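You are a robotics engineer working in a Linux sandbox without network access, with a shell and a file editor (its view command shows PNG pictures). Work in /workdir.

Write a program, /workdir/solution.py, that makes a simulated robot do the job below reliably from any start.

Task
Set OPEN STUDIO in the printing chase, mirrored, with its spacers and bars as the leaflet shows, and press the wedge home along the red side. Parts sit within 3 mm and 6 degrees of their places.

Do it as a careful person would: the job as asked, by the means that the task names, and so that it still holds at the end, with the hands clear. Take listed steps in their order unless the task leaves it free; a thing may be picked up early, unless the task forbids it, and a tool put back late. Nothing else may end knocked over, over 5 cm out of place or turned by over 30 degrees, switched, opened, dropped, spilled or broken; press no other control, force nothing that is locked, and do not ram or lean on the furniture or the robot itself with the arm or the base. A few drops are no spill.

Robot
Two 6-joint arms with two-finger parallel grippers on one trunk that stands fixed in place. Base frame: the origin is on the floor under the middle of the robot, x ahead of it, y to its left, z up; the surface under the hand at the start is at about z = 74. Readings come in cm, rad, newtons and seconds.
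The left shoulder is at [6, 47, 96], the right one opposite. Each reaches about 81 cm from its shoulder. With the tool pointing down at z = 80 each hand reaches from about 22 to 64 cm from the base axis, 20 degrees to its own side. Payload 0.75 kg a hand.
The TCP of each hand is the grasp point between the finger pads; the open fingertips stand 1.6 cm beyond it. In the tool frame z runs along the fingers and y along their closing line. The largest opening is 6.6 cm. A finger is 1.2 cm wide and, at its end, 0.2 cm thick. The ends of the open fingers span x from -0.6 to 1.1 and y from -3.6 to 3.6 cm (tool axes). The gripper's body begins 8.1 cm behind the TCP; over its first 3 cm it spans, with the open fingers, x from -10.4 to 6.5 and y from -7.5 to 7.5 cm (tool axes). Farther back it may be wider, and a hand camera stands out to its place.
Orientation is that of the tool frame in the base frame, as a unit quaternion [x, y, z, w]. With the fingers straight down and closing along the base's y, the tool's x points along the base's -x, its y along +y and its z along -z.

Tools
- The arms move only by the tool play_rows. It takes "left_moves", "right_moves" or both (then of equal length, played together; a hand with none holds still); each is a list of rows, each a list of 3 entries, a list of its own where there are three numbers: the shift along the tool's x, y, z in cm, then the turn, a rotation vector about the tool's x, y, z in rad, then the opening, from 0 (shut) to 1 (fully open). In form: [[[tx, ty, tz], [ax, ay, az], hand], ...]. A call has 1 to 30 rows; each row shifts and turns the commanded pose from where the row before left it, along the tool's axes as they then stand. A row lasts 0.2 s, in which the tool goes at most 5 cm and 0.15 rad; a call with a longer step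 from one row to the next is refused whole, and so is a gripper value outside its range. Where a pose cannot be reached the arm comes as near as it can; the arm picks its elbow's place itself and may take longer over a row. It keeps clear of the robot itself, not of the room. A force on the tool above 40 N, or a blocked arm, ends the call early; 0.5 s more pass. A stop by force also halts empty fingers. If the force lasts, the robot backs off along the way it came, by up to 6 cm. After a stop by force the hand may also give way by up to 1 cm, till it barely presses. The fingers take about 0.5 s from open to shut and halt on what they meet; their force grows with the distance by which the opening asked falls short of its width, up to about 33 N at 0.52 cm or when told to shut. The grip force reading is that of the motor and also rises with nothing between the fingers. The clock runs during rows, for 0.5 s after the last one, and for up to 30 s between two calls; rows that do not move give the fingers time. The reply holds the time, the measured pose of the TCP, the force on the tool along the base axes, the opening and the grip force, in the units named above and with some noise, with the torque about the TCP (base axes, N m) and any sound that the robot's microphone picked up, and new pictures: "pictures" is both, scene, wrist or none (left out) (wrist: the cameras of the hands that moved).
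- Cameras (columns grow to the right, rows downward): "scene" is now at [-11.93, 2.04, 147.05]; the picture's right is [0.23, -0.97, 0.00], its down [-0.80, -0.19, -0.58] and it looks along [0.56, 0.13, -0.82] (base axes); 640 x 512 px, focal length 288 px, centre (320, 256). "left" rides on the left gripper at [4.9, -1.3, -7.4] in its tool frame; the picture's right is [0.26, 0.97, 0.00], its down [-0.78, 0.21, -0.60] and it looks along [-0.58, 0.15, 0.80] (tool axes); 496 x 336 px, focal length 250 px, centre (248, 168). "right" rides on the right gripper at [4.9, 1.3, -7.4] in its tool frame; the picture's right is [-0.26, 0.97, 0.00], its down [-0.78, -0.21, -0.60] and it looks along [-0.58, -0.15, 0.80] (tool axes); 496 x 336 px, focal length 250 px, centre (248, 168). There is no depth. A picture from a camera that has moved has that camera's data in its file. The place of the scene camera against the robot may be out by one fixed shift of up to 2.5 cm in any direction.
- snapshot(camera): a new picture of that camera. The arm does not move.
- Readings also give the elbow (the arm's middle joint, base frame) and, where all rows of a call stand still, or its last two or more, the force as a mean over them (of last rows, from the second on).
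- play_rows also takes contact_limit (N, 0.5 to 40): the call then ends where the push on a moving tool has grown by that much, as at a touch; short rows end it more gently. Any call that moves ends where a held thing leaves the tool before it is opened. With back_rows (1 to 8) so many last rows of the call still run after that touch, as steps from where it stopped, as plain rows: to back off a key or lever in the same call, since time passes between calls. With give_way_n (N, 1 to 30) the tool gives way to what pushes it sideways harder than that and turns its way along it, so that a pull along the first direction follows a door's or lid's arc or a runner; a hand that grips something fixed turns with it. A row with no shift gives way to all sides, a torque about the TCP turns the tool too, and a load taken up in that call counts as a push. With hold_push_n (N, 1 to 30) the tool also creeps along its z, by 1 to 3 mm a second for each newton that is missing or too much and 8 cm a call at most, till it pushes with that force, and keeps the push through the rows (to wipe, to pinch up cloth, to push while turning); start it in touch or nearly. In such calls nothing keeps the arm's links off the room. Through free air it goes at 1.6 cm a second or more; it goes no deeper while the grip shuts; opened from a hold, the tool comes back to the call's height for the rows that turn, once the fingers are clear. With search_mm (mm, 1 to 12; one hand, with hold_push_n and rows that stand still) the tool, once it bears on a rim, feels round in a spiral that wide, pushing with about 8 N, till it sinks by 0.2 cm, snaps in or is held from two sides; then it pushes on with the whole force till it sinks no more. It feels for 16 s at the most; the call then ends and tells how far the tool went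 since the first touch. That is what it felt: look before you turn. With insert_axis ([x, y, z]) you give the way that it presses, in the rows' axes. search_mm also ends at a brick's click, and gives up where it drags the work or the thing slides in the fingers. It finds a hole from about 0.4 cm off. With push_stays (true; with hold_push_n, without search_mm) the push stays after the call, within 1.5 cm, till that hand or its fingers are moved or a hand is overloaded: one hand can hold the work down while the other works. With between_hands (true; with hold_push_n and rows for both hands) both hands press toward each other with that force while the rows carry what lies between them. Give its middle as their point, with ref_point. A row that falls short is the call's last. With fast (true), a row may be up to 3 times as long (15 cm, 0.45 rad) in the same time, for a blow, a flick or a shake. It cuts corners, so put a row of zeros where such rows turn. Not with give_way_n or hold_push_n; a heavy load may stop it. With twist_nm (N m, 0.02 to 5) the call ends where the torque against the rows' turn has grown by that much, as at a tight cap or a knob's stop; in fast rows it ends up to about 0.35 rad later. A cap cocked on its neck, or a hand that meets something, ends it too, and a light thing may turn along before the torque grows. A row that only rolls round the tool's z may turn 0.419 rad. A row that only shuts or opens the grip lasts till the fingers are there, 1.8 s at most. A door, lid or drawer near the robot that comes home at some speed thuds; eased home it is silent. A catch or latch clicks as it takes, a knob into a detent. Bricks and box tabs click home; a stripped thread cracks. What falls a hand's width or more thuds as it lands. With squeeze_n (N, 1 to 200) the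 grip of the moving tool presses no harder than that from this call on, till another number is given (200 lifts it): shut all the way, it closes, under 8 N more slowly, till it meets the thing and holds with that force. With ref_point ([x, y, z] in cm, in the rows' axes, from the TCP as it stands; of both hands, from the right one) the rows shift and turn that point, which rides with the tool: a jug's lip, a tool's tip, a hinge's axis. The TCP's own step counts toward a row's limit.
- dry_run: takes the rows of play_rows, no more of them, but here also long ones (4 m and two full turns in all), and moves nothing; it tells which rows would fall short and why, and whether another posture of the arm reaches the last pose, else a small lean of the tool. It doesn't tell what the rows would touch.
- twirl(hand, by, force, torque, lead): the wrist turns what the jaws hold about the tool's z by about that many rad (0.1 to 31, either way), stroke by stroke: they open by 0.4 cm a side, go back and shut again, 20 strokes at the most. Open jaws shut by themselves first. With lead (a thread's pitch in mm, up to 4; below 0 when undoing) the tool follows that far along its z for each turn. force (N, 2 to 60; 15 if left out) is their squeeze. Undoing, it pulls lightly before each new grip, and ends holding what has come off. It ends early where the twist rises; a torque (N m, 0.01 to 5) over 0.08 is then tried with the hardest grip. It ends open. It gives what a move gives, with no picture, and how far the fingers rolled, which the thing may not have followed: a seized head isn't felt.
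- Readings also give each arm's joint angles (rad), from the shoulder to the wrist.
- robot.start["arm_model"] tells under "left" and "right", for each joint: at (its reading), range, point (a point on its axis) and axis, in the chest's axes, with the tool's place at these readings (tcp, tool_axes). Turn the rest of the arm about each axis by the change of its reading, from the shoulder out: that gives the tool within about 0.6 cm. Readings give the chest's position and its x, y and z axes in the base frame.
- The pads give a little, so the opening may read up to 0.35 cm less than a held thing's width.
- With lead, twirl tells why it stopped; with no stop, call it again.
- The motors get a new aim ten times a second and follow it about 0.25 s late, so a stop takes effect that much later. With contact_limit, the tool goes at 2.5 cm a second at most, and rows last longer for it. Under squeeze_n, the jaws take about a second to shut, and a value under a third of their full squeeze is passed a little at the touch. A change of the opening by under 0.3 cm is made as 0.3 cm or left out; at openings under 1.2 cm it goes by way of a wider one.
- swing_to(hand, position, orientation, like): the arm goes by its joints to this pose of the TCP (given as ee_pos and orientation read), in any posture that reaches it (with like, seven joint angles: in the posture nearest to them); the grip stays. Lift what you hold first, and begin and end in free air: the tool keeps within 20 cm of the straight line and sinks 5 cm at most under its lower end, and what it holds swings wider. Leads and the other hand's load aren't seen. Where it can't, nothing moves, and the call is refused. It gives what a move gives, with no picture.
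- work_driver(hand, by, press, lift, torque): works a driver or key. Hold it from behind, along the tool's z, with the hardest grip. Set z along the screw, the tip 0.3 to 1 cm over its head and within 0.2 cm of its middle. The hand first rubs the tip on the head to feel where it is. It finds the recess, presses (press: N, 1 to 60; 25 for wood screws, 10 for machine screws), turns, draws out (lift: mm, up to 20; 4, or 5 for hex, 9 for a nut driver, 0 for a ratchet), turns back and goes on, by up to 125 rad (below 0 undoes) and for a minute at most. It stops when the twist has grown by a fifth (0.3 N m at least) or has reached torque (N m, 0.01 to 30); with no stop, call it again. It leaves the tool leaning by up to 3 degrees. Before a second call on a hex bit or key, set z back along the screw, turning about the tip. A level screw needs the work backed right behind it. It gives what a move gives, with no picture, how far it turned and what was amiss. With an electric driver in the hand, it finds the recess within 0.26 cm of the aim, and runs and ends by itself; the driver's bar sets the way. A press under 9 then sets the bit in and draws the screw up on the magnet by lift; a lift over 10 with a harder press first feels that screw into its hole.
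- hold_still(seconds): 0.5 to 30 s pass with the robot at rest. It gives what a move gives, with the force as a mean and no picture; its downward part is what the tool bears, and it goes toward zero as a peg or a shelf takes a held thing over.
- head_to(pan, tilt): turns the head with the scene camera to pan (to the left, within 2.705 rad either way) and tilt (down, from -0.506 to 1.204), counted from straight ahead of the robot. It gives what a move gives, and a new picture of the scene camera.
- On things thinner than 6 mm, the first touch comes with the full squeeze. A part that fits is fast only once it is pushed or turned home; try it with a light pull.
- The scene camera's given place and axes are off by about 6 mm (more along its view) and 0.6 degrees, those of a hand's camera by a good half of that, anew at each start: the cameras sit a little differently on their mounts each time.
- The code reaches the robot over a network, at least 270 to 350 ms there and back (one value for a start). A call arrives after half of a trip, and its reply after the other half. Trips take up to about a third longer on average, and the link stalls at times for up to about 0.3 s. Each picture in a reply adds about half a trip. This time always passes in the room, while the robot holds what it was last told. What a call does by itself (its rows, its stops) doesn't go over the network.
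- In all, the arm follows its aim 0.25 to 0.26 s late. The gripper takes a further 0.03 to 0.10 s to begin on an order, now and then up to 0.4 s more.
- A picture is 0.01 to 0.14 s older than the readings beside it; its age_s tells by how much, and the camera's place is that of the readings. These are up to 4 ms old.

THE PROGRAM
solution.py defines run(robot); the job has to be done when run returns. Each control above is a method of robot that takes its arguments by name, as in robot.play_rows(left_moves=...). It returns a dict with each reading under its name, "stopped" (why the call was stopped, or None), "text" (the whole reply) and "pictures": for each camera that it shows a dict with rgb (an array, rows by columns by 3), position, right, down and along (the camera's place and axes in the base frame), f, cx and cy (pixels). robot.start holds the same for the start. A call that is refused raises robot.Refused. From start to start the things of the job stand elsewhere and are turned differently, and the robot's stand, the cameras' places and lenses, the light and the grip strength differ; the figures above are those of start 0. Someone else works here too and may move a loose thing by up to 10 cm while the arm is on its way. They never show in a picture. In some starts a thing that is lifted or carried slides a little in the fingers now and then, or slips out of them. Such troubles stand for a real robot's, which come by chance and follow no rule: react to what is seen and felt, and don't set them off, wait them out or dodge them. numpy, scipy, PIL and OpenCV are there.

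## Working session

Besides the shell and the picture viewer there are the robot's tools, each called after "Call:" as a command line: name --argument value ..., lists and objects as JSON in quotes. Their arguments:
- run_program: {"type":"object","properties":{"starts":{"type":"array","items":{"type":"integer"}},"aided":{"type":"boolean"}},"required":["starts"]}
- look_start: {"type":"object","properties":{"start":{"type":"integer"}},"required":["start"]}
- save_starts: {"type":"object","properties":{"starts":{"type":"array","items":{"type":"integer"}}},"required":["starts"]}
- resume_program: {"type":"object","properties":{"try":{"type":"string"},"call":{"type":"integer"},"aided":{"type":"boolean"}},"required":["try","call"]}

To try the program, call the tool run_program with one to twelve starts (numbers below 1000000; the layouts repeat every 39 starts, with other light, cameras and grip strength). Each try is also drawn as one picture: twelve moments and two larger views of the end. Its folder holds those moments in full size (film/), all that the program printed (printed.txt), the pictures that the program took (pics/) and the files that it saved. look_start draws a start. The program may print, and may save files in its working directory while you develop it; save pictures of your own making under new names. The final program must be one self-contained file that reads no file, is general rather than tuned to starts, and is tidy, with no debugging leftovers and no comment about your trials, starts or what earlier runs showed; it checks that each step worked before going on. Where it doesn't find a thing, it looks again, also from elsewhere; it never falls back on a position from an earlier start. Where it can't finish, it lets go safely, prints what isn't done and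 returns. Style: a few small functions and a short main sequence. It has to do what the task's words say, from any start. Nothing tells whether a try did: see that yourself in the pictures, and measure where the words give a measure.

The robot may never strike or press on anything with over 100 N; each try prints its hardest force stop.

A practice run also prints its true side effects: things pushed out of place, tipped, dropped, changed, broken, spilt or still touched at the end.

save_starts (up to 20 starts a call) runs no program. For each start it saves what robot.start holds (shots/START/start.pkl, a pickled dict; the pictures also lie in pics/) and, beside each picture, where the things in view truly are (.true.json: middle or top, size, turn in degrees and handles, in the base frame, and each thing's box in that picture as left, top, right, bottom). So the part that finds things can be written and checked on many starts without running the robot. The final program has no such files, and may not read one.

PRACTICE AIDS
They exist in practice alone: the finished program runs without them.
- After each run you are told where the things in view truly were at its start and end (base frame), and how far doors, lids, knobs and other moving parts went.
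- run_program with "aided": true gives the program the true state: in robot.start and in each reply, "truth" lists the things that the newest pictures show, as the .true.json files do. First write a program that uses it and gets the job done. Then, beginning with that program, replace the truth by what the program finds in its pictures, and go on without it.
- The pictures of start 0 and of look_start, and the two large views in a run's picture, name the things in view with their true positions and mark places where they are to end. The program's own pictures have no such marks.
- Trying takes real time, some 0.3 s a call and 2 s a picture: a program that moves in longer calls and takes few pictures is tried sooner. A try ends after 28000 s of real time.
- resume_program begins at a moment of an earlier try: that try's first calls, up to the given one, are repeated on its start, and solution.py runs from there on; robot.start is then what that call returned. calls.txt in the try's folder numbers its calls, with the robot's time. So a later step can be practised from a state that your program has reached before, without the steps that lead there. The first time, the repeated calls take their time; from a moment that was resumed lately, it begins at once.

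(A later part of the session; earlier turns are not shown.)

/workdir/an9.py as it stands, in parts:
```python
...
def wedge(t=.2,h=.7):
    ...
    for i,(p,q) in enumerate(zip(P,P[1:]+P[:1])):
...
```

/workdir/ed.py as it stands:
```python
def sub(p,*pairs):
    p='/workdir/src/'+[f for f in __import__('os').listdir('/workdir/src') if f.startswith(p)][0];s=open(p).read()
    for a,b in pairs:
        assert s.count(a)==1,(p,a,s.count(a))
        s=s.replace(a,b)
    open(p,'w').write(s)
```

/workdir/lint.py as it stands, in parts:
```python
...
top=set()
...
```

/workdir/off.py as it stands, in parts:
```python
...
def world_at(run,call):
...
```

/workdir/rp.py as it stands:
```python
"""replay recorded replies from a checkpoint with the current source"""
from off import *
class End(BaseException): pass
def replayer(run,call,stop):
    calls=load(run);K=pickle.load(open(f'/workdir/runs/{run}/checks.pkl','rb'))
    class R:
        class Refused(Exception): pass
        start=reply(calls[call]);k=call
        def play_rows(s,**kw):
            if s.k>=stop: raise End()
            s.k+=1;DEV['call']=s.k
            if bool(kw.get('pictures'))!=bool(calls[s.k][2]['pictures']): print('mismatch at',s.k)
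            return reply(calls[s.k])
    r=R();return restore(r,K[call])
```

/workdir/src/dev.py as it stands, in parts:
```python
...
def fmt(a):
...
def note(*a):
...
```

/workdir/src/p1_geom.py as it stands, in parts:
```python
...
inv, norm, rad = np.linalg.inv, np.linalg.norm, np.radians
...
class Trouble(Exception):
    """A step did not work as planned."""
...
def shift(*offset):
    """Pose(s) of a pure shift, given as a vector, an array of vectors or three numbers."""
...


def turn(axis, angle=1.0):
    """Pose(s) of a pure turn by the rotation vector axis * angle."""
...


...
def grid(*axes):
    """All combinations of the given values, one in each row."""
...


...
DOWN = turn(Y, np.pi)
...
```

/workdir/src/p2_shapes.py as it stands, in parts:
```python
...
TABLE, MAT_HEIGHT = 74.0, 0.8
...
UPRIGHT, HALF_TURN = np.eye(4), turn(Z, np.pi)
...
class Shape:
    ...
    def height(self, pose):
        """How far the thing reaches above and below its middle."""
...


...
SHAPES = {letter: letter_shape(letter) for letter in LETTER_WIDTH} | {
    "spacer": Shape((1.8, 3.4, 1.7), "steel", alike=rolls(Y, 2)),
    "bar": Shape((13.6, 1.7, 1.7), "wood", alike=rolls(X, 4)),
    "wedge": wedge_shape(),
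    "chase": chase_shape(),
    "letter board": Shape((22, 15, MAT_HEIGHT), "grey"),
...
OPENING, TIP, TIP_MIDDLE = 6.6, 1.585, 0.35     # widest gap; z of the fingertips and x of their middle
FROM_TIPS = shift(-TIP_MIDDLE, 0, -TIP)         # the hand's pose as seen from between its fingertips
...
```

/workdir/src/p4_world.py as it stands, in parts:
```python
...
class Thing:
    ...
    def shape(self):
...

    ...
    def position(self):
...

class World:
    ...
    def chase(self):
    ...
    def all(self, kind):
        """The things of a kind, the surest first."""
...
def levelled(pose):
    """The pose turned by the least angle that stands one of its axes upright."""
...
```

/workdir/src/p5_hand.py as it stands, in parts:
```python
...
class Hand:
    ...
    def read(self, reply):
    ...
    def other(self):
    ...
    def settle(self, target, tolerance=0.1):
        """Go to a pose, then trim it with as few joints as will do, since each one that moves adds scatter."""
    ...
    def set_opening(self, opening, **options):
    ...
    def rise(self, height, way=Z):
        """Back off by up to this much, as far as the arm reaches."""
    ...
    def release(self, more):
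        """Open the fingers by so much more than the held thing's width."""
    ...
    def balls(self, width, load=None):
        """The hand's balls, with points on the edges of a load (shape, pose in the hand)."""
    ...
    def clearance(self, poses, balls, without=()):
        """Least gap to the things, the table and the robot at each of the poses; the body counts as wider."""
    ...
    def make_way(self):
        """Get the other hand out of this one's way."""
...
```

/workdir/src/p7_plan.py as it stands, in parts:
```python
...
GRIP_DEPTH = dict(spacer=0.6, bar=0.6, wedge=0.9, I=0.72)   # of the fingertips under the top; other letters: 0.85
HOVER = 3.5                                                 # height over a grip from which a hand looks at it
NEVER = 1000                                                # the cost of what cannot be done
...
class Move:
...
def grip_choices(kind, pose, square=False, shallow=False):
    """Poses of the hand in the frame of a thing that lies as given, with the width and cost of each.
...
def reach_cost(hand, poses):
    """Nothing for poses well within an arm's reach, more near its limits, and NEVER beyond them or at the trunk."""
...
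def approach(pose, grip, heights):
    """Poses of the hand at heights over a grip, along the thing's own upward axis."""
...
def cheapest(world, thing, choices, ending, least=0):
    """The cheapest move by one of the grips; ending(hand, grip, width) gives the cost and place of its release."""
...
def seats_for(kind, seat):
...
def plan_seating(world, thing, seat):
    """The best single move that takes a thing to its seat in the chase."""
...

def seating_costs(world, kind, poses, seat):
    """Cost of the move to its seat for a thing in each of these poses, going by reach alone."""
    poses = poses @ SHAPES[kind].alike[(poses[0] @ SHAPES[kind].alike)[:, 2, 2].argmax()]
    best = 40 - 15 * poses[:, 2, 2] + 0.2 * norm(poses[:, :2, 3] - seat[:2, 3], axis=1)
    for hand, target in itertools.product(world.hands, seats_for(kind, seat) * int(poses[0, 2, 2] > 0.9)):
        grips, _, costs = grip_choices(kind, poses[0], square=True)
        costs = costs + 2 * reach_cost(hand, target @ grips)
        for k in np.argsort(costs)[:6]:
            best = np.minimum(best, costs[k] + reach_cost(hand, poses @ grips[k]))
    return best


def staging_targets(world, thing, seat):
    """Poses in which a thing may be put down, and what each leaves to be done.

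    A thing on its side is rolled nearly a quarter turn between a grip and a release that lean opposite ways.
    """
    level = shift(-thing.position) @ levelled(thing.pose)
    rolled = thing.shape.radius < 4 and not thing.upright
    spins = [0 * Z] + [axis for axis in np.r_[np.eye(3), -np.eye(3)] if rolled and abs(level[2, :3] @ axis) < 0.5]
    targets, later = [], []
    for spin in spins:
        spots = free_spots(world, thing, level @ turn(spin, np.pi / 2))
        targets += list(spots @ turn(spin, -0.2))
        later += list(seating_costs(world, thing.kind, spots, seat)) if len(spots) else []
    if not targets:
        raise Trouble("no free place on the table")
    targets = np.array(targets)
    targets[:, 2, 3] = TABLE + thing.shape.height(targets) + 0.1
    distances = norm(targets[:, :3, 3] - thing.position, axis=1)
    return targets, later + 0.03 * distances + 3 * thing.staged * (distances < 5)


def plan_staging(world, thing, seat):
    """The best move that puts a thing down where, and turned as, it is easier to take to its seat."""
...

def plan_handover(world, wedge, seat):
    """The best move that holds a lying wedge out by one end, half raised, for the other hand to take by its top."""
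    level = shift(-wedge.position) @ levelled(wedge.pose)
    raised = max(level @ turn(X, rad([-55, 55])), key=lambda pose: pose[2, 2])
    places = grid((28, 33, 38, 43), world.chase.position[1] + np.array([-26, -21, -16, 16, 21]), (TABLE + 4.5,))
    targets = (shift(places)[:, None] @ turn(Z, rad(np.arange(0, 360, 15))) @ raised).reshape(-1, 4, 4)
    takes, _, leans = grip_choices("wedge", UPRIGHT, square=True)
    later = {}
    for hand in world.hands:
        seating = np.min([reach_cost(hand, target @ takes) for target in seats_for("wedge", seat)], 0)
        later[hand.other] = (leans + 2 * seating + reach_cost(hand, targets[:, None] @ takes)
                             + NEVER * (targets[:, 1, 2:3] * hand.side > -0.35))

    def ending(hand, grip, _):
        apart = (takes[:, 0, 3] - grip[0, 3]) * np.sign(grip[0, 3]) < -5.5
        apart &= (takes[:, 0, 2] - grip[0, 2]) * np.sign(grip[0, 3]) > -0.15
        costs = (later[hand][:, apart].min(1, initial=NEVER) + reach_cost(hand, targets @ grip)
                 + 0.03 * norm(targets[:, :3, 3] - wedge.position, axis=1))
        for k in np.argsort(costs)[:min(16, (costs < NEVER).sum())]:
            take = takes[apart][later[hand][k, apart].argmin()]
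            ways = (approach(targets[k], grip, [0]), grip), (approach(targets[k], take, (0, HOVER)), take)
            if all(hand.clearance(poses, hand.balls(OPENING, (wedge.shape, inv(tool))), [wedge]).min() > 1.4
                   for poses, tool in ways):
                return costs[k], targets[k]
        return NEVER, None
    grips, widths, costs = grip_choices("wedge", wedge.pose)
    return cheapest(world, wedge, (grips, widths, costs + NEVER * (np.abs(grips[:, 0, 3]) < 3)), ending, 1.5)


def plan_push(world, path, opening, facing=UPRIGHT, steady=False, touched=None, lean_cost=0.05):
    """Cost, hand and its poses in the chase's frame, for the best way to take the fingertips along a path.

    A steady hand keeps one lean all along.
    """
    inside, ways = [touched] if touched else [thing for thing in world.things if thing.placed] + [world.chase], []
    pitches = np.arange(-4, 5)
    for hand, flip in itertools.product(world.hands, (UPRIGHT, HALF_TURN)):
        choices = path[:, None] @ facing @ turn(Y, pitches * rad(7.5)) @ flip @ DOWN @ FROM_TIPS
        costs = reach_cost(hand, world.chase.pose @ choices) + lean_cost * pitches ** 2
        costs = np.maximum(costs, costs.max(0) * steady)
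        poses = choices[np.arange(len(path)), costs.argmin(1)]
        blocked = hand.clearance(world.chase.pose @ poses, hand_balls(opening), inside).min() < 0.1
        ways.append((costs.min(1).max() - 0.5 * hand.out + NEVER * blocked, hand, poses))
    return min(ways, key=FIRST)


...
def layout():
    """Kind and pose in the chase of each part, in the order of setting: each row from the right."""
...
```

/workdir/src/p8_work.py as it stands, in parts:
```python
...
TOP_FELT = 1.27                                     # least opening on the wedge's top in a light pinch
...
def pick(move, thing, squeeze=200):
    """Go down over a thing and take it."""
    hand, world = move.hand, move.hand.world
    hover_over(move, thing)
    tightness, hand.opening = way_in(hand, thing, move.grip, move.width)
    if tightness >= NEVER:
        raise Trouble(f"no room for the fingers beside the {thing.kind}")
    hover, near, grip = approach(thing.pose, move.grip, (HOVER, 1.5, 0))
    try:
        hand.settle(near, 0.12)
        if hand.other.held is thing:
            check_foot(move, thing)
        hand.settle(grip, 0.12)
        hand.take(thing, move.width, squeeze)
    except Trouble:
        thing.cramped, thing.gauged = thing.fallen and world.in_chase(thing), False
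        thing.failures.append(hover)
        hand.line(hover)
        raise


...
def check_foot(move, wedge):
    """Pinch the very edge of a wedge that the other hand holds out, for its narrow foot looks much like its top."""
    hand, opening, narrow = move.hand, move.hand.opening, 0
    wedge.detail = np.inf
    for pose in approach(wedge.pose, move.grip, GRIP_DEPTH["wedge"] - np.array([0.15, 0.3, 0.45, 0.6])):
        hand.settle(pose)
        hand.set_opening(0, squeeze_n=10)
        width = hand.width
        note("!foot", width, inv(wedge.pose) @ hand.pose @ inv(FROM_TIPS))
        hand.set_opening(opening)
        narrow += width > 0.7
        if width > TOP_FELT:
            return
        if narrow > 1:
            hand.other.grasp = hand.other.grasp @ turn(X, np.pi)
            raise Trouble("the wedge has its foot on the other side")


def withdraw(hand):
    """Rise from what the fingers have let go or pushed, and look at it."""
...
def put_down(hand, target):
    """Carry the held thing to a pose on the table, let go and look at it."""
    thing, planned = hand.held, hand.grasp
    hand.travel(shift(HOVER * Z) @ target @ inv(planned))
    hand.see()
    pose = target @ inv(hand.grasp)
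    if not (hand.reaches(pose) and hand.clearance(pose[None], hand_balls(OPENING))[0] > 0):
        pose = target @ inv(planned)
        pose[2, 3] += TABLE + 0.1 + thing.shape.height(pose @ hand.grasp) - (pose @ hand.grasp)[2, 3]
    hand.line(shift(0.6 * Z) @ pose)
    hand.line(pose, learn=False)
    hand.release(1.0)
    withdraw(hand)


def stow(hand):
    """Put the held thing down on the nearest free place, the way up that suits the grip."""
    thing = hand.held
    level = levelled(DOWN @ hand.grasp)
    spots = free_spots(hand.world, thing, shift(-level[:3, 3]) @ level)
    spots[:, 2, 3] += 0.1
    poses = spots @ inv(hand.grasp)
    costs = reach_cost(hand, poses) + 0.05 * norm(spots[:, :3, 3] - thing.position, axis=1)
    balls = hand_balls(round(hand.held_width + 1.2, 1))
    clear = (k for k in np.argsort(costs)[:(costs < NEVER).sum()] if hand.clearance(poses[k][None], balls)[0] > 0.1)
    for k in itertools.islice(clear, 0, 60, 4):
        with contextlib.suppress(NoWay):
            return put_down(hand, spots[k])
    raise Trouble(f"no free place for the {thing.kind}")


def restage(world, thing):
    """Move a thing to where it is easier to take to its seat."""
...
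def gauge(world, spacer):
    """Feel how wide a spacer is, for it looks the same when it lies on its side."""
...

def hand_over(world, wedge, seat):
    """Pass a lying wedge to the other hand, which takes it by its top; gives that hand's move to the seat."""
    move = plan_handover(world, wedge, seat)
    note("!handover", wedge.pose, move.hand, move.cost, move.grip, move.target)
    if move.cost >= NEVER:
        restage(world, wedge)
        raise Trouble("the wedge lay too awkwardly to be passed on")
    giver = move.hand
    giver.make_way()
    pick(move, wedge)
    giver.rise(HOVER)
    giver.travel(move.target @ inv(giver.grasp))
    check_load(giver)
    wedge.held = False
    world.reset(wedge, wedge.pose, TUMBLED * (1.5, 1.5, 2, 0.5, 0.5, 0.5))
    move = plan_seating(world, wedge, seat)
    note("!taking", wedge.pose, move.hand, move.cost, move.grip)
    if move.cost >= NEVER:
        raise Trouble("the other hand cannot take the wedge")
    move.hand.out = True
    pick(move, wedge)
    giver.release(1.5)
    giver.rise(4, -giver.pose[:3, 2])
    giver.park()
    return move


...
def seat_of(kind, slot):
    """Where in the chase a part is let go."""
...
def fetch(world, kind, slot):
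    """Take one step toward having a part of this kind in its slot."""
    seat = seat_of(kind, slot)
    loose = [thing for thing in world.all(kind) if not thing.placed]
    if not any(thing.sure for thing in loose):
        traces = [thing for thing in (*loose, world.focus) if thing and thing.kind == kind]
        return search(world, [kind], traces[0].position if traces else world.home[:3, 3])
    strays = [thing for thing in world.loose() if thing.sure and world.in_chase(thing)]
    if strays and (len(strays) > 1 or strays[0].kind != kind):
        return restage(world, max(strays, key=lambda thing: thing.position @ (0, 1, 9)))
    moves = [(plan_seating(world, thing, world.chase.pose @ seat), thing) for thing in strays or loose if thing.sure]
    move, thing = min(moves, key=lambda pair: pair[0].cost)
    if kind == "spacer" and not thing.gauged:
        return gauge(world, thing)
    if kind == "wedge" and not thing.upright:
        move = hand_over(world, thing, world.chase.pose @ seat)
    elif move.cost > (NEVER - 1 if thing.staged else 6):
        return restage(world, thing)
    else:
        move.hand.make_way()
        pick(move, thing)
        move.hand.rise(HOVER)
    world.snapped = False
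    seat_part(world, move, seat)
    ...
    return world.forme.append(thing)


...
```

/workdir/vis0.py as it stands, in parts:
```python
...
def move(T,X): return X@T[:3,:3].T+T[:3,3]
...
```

```bash
cd /workdir && PYTHONPATH=. python3 - <<'E'
from ed import sub
sub('p8',('''    hand, opening, narrow = move.hand, move.hand.opening, 0
    wedge.detail = np.inf
    for pose in approach(wedge.pose, move.grip, GRIP_DEPTH["wedge"] - np.array([0.15, 0.3, 0.45, 0.6])):
        hand.settle(pose)
        hand.set_opening(0, squeeze_n=10)
        width = hand.width
        note("!foot", width, inv(wedge.pose) @ hand.pose @ inv(FROM_TIPS))
        hand.set_opening(opening)
        narrow += width > 0.7
        if width > TOP_FELT:
            return
        if narrow > 1:
            hand.other.grasp = hand.other.grasp @ turn(X, np.pi)
            raise Trouble("the wedge has its foot on the other side")
''','''    hand, opening = move.hand, move.hand.opening
    for pose in approach(wedge.pose, move.grip, GRIP_DEPTH["wedge"] - np.arange(-0.6, 0.7, 0.3)):
        hand.settle(pose)
        hand.set_opening(0, squeeze_n=10)
        width = hand.width
        note("!foot", width, inv(wedge.pose) @ hand.pose @ inv(FROM_TIPS))
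        hand.set_opening(opening)
        if width > 0.7:
            wedge.detail = np.inf       # no picture is to overrule what was felt
            break
    if 0.7 < width < TOP_FELT:
        hand.other.grasp = hand.other.grasp @ turn(X, np.pi)
        raise Trouble("the wedge has its foot on the other side")
'''))
E
for r in 111 150; do echo == $r; grep '!\| take \| load \|reread' runs/046_start$r/log.txt | awk '$1>=95' | cut -c1-150 | grep -v "^ *[0-9]* !chase" | head -52; done
```

```text
== 111
 102 !handover (40.40,-27.04,75.52 y85.8 t96.6) right 10.24 (-3.32,1.16,0.38 y30.0 t103.7) (28.00,14.38,78.50 y145.8 t35.0)
 110 take wedge#18 2.70 2.77 (2.22,0.28,2.76 y8.1 t103.7)
 111 !cut short stopped in row 4 (right hand): the held thing left the tool; the commanded pose is now the measured one []
 111 !trouble the right arm was stopped: stopped in row 4 (right hand): the held thing left the tool; the commanded pose is now the measured one 
 111 !dropped wedge#18 (40.12,-27.05,78.89 y92.1 t108.5)
 114 !handover (39.98,-27.17,75.49 y92.6 t94.4) right 7.15 (-4.77,1.56,0.38 y-157.5 t103.7) (28.00,14.49,78.50 y152.7 t35.0)
 123 take wedge#18 2.70 2.63 (-3.84,-0.37,3.29 y-174.7 t103.8)
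 124 !trouble the right arm finds no clear way 
 126 load wedge#18 [s0.62 n105 (31.93,-32.70,78.78 y134.6 t87.0)] [-0.21 -0.06 -0.37  0.05 -0.11 -0.01]
 132 !handover (32.00,-32.51,74.68 y135.2 t89.8) right 2.14 (4.36,1.62,0.00 y-7.5 t90.0) (28.00,-17.56,78.50 y-149.8 t35.0)
 135 reread wedge#18 wedge [s0.82 n108 (31.85,-32.38,75.04 y-44.7 t88.3)] 0.86 0.91 12.73
 135 !trouble the wedge lies otherwise than it seemed 
 135 !handover (31.85,-32.38,75.04 y-44.7 t88.3) right 1.89 (4.36,1.62,0.00 y-7.5 t90.0) (28.00,-17.56,78.50 y-149.7 t35.0)
 141 take wedge#18 2.70 2.59 (-4.13,0.06,2.15 y0.2 t90.1)
 144 load wedge#18 [s0.83 n114 (27.87,-17.87,78.51 y-150.1 t34.9)] [ 0.03  0.01 -0.07 -0.01 -0.01 -0.  ]
 144 !taking (27.87,-17.87,78.51 y-150.1 t34.9) left 0.92 (-0.55,0.00,1.98 y-0.0 t172.5)
 177 !trouble flip 
 181 load wedge#18 [s0.55 n111 (28.72,-29.25,78.46 y-44.8 t89.3)] [-0.01 -0.01  0.02  0.01 -0.    0.  ]
 187 !handover (28.59,-29.14,74.68 y-44.9 t88.7) right 4.24 (-4.15,-1.57,0.19 y180.0 t97.0) (28.00,-17.60,78.50 y30.1 t35.0)
 194 take wedge#18 2.70 2.66 (-4.07,-0.05,1.65 y-180.0 t96.9)
 198 load wedge#18 [s0.76 n126 (28.11,-17.62,78.34 y29.3 t35.8)] [ 0.04 -0.06 -0.03  0.01 -0.01  0.  ]
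 198 !taking (28.12,-17.62,78.33 y29.3 t35.8) left 0.83 (0.55,0.00,1.98 y180.0 t172.5)
 230 !trouble flip 
 234 load wedge#18 [s0.78 n117 (28.60,-29.10,78.39 y134.4 t89.6)] [-0.02  0.06 -0.07  0.   -0.02  0.  ]
 240 !handover (28.66,-29.26,74.84 y134.6 t90.0) right 4.17 (4.15,1.57,0.19 y-0.0 t97.0) (28.00,-17.62,78.50 y-150.4 t35.0)
 249 take wedge#18 2.70 2.66 (-4.21,0.09,1.46 y0.2 t97.1)
 253 load wedge#18 [s0.85 n121 (27.97,-17.65,78.46 y-150.4 t27.7)] [-0.01  0.03 -0.03 -0.13 -0.01 -0.01]
 253 !taking (27.97,-17.65,78.46 y-150.4 t27.7) left 1.57 (-2.80,0.00,1.98 y-0.0 t172.5)
 286 !trouble flip 
 292 load wedge#18 [s0.68 n115 (24.94,-11.83,78.25 y90.6 t83.2)] [ 0.    0.   -0.1   0.12 -0.04  0.01]
 298 !handover (25.09,-11.69,74.71 y90.6 t85.3) None 1000 None None
 298 !stage wedge#18 (25.09,-11.69,74.71 y90.6 t85.3) right 45.94 (25.00,-1.30,74.80 y90.6 t90.0)
 303 take wedge#18 2.70 2.70 (0.23,-0.19,1.59 y-0.0 t83.3)
 306 load wedge#18 [s0.57 n64 (25.20,-1.52,78.19 y90.8 t89.2)] [-0.07  0.11  0.02  0.01 -0.   -0.01]
 312 !trouble the wedge lay too awkwardly to be passed on 
 312 !handover (25.23,-1.44,74.59 y90.7 t90.9) None 1000 None None
 312 !stage wedge#18 (25.23,-1.44,74.59 y90.7 t90.9) left 48.77 (25.00,5.70,74.80 y90.7 t90.0)
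 322 take wedge#18 2.70 2.63 (0.58,-0.14,1.72 y13.8 t83.7)
 325 load wedge#18 [s0.66 n62 (24.95,5.62,78.44 y92.6 t91.4)] [-0.19  0.02 -0.39 -0.02 -0.03 -0.03]
 331 !trouble the wedge lay too awkwardly to be passed on 
 331 !handover (25.01,5.54,74.74 y93.3 t91.1) None 1000 None None
 331 !stage wedge#18 (25.01,5.54,74.74 y93.3 t91.1) right 45.79 (25.00,-1.30,74.80 y93.3 t90.0)
 342 take wedge#18 2.70 2.66 (4.97,0.04,1.44 y-0.1 t83.4)
 345 load wedge#18 [s0.64 n47 (24.94,-1.40,78.26 y93.1 t88.7)] [-0.05  0.04 -0.05  0.02  0.02  0.  ]
 351 !trouble the wedge lay too awkwardly to be passed on 
 351 !handover (25.17,-1.41,74.62 y93.2 t89.5) None 1000 None None
 351 !stage wedge#18 (25.17,-1.41,74.62 y93.2 t89.5) right 46.38 (25.00,-8.30,74.80 y93.2 t90.0)
 359 take wedge#18 2.70 2.63 (0.37,-0.05,1.52 y-179.8 t82.6)
 362 load wedge#18 [s0.66 n69 (24.84,-8.50,78.45 y92.9 t91.4)] [ 0.2  -0.01 -0.02  0.03  0.01  0.  ]
 368 !trouble the wedge lay too awkwardly to be passed on 
 368 !handover (24.98,-8.39,74.72 y93.5 t92.2) None 1000 None None
 368 !stage wedge#18 (24.98,-8.39,74.72 y93.5 t92.2) right 47.91 (25.00,-1.30,74.80 y93.5 t90.0)
== 150
 117 !trouble flip 
 122 load wedge#19 [s0.52 n123 (28.42,-29.49,78.07 y-44.4 t90.7)] [ 0.12  0.06  0.2  -0.01  0.05 -0.  ]
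 128 !handover (28.57,-29.54,74.60 y-44.6 t91.6) None 1000 None None
 128 !stage wedge#19 (28.57,-29.54,74.60 y-44.6 t91.6) right 46.43 (28.50,-29.40,74.80 y-44.6 t90.0)
 134 take wedge#19 2.70 2.58 (0.26,0.16,1.67 y0.6 t89.7)
 137 load wedge#19 [s0.71 n76 (28.31,-29.22,78.16 y-45.2 t91.4)] [-0.22  0.01  0.05 -0.02  0.01  0.  ]
 143 !trouble the wedge lay too awkwardly to be passed on 
 143 !handover (28.37,-29.48,74.65 y-44.3 t91.2) right 10.26 (3.19,-1.32,-0.04 y-156.9 t91.4) (28.00,-17.41,78.50 y-44.3 t35.0)
 151 take wedge#19 2.70 2.60 (2.32,-0.54,2.53 y167.1 t91.0)
 154 !cut short stopped in row 1 (right hand): the held thing left the tool; the commanded pose is now the measured one []
 154 !trouble the right arm was stopped: stopped in row 1 (right hand): the held thing left the tool; the commanded pose is now the measured one 
 154 !dropped wedge#19 (30.14,-17.12,80.21 y-38.9 t50.2)
 169 take wedge#16 1.40 0.00 (0.58,0.33,2.03 y179.9 t164.8)
 171 !trouble the fingers missed the wedge 
 186 take wedge#16 1.40 1.28 (0.41,0.02,1.94 y-0.2 t179.6)
 190 load wedge#16 [s0.84 n33 (32.13,-0.81,79.34 y-92.2 t6.5)] [-0.19  0.03 -0.14  0.01 -0.02 -0.01]
 206 !examine wedge#16 0.60 0.77 [-0.11 -0.13  0.61 -0.09  0.03 -0.01]
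 206 !set wedge#16 right 0.30 [ 0.99 -0.27  0.58 -0.02 -0.09 -0.  ] False true(1.1,-0.2,0.7 y0 t175) ch[37.4, -1.5]-93
```

```bash
cd /workdir && PYTHONPATH=. python3 - <<'E'
from ed import sub
s=open('src/p7_plan.py').read()
a=s.index('def plan_handover(');b=s.index('def plan_push(')
new='''def handover_ending(world, wedge, pose, seat):
    """Cost and place, by the grip, of holding a lying wedge out half raised for the other hand to take by its top."""
    level = shift(-pose[:3, 3]) @ levelled(pose)
    raised = max(level @ turn(X, rad([-55, 55])), key=lambda pose: pose[2, 2])
    places = grid((28, 33, 38, 43), world.chase.position[1] + np.array([-26, -21, -16, 16, 21]), (TABLE + 4.5,))
    targets = (shift(places)[:, None] @ turn(Z, rad(np.arange(0, 360, 15))) @ raised).reshape(-1, 4, 4)
    takes, _, leans = grip_choices("wedge", UPRIGHT, square=True)
    later = {}
    for hand in world.hands:
        seating = np.min([reach_cost(hand, target @ takes) for target in seats_for("wedge", seat)], 0)
        later[hand.other] = (leans + 2 * seating + reach_cost(hand, targets[:, None] @ takes)
                             + NEVER * (targets[:, 1, 2:3] * hand.side > -0.35))

    def ending(hand, grip, _):
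        apart = (takes[:, 0, 3] - grip[0, 3]) * np.sign(grip[0, 3]) < -5.5
        apart &= (takes[:, 0, 2] - grip[0, 2]) * np.sign(grip[0, 3]) > -0.15
        costs = (later[hand][:, apart].min(1, initial=NEVER) + reach_cost(hand, targets @ grip)
                 + 0.03 * norm(targets[:, :3, 3] - wedge.position, axis=1))
        for k in np.argsort(costs)[:min(16, (costs < NEVER).sum())]:
            take = takes[apart][later[hand][k, apart].argmin()]
            ways = (approach(targets[k], grip, [0]), grip), (approach(targets[k], take, (0, HOVER)), take)
            if all(hand.clearance(poses, hand.balls(OPENING, (wedge.shape, inv(tool))), [wedge]).min() > 1.4
                   for poses, tool in ways):
                return costs[k], targets[k]
        return NEVER, None
    return ending


def end_grips(pose):
    """The grips by which a lying wedge leaves room for a second hand."""
    grips, widths, costs = grip_choices("wedge", pose)
    return grips, widths, costs + NEVER * (np.abs(grips[:, 0, 3]) < 3)


def plan_handover(world, wedge, seat):
    """The best move that holds a wedge out for the other hand, if it lies on its side."""
    if abs(wedge.pose[2, 1]) < 0.7:
        return Move(None, None, 0, 0, None, NEVER)
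    return cheapest(world, wedge, end_grips(wedge.pose), handover_ending(world, wedge, wedge.pose, seat), 1.5)


def handover_costs(world, wedge, poses, seat):
    """Cost of the handover for a wedge that lies in each of these poses, going by reach with some to spare."""
    ending, (grips, _, costs) = handover_ending(world, wedge, poses[0], seat), end_grips(poses[0])
    around = shift([(-2, 0, 0), (1, 0, 0)])[:, None] @ poses
    return np.min([costs[k] + min(ending(hand, grips[k], 0)[0], 30) + reach_cost(hand, around @ grips[k]).max(0)
                   for hand in world.hands for k in np.argsort(costs)[:12]], 0)


'''
open('src/p7_plan.py','w').write(s[:a]+new+s[b:])
sub('p7',('''    A thing on its side is rolled nearly a quarter turn between a grip and a release that lean opposite ways.
    """''','''    A small thing on its side is rolled nearly a quarter turn between a grip and a release that lean opposite ways;
    a wedge on its head is tipped till it lies down.
    """'''),('''    rolled = thing.shape.radius < 4 and not thing.upright
''','''    wedge = thing.kind == "wedge"
    rolled = level[2, 2] < -0.7 if wedge else thing.shape.radius < 4 and not thing.upright
'''),('''        targets += list(spots @ turn(spin, -0.2))
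        later += list(seating_costs(world, thing.kind, spots, seat)) if len(spots) else []
''','''        if len(spots):
            costs = handover_costs if wedge and abs(spots[0, 2, 1]) > 0.7 else seating_costs
            targets += list(spots @ turn(spin, -0.7 if wedge else -0.2))
            later += list(costs(world, thing, spots, seat))
'''),('''def seating_costs(world, kind, poses, seat):
    """Cost of the move to its seat for a thing in each of these poses, going by reach alone."""
    poses = poses @ SHAPES[kind].alike[(poses[0] @ SHAPES[kind].alike)[:, 2, 2].argmax()]
''','''def seating_costs(world, thing, poses, seat):
    """Cost of the move to its seat for a thing in each of these poses, going by reach alone."""
    kind, alike = thing.kind, thing.shape.alike
    poses = poses @ alike[(poses[0] @ alike)[:, 2, 2].argmax()]
'''))
sub('p8',('''        if hand.other.held is thing:
            check_foot(move, thing)
''','''        if thing.kind == "wedge" and thing.upright:
            check_foot(move, thing)
'''),('"""Pinch the very edge of a wedge that the other hand holds out, for its narrow foot looks much like its top."""','"""Pinch the very edge of a wedge that seems to be upright, for its narrow foot looks much like its top."""'),
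('''        hand.other.grasp = hand.other.grasp @ turn(X, np.pi)
        raise''','''        wedge.pose = wedge.pose @ turn(X, np.pi)
        if hand.other.held:
            hand.other.grasp = hand.other.grasp @ turn(X, np.pi)
        raise'''),
('''    hand.release(1.0)
    withdraw(hand)
''','''    hand.release(1.0)
    if abs(hand.pose[2, 1]) > 0.4:      # one finger is under the thing
        hand.rise(2, -hand.pose[:3, 2])
    withdraw(hand)
'''),
('''    thing = hand.held
    level = levelled(DOWN @ hand.grasp)
''','''    thing, level = hand.held, levelled(DOWN @ hand.grasp)
    thing.staged = False
'''),
('''def hand_over(world, wedge, seat):
    """Pass a lying wedge to the other hand, which takes it by its top; gives that hand's move to the seat."""
    move = plan_handover(world, wedge, seat)
    note("!handover", wedge.pose, move.hand, move.cost, move.grip, move.target)
    if move.cost >= NEVER:
        restage(world, wedge)
        raise Trouble("the wedge lay too awkwardly to be passed on")
    giver = move.hand
    giver.make_way()
    pick(move, wedge)
    giver.rise(HOVER)
    giver.travel''','''def hand_over(move, seat):
    """Pass the held wedge to the other hand, which takes it by its top; gives that hand's move to the seat."""
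    giver, wedge, world = move.hand, move.hand.held, move.hand.world
    note("!handover", wedge.pose, move.hand, move.cost, move.grip, move.target)
    giver.travel'''),
('''    moves = [(plan_seating(world, thing, world.chase.pose @ seat), thing) for thing in strays or loose if thing.sure]
    move, thing = min(moves, key=lambda pair: pair[0].cost)
    if kind == "spacer" and not thing.gauged:
        return gauge(world, thing)
    if kind == "wedge" and not thing.upright:
        move = hand_over(world, thing, world.chase.pose @ seat)
    elif move.cost > (NEVER - 1 if thing.staged else 6):
        return restage(world, thing)
    else:
        move.hand.make_way()
        pick(move, thing)
        move.hand.rise(HOVER)
''','''    choices = [thing for thing in strays or loose if thing.sure]
    plan = plan_handover if kind == "wedge" and not choices[0].upright else plan_seating
    move, thing = min(((plan(world, thing, world.chase.pose @ seat), thing) for thing in choices),
                      key=lambda pair: pair[0].cost)
    if kind == "spacer" and not thing.gauged:
        return gauge(world, thing)
    if move.cost > (NEVER - 1 if thing.staged else 6):
        return restage(world, thing)
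    move.hand.make_way()
    pick(move, thing)
    move.hand.rise(HOVER)
    if plan is plan_handover:
        move = hand_over(move, world.chase.pose @ seat)
'''))
E
python3 lint.py
cat > an88.py <<'E'
from rp import *
w=world_at('045_start111',580);wedge=w.all('wedge')[0];slot=layout()[-1][1];seat=w.chase.pose@seat_of('wedge',slot)
for x,y,yaw,roll in [(28.6,-29.5,-44.6,90),(28.6,-29.5,-44.6,-90),(25.1,-11.7,90,90),(25.1,-11.7,90,-90),(26,-1.3,93,90),(26,-1.3,93,-90),(28.2,-1,86,90),(28.2,-1,86,-90),(30,-17,-38,180),(40,-35,80,180)]:
    P=turn(Z,rad(yaw))@turn(X,rad(roll));wedge.pose=shift(x,y,74+wedge.shape.height(P))@P;t=time.time()
    m=plan_handover(w,wedge,seat);s=f'{x,y,yaw,roll} hand {m.cost:.1f}'
    if m.cost>6:
        m=plan_staging(w,wedge,seat);s+=f' stage {m.cost:.1f} {m.hand and m.hand.name} {m.target is not None and fmt(m.target)}'
        if m.cost<NEVER:
            P=levelled(m.target);P[2,3]=74.7;wedge.pose=P;s+=f' then {plan_handover(w,wedge,seat).cost:.1f}'
    print(s,f'{time.time()-t:.0f}s')
E
export OMP_NUM_THREADS=1; python3 an88.py
```

```text
unused def run
no doc: ['run', '__init__', '__init__', '__init__', '__init__', 'add', '__init__', 'read']
2293 lines 204 functions
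(28.6, -29.5, -44.6, 90) hand 1.8 1s
(28.6, -29.5, -44.6, -90) hand 1.9 1s
(25.1, -11.7, 90, 90) hand 5.2 1s
(25.1, -11.7, 90, -90) hand 5.2 1s
(26, -1.3, 93, 90) hand 4.9 2s
(26, -1.3, 93, -90) hand 5.1 2s
(28.2, -1, 86, 90) hand 1000.0 stage 1000.0 None False 43s
(28.2, -1, 86, -90) hand 1000.0 stage 1000.0 None False 43s
(30, -17, -38, 180) hand 1000.0 stage 1.7 right (28.50,-22.17,75.51 y-83.0 t130.1) then 1.5 5s
(40, -35, 80, 180) hand 1000.0 stage 2.1 right (42.50,-36.17,75.51 y170.0 t130.1) then 2.1 5s
```

```bash
cd /workdir && python3 lint.py; python3 build.py dev && wc -l solution.py src/*.py && ls runs | tail -5
```

```text
unused def run
no doc: ['run', '__init__', '__init__', '__init__', '__init__', 'add', '__init__', 'read']
2293 lines 204 functions
2419 lines
  2419 solution.py
    90 src/dev.py
   137 src/p1_geom.py
   185 src/p2_shapes.py
   382 src/p3_vision.py
   372 src/p4_world.py
   343 src/p5_hand.py
   113 src/p6_survey.py
   278 src/p7_plan.py
   514 src/p8_work.py
  4833 total
046_start111
046_start118
046_start121
046_start150
046_start155
```

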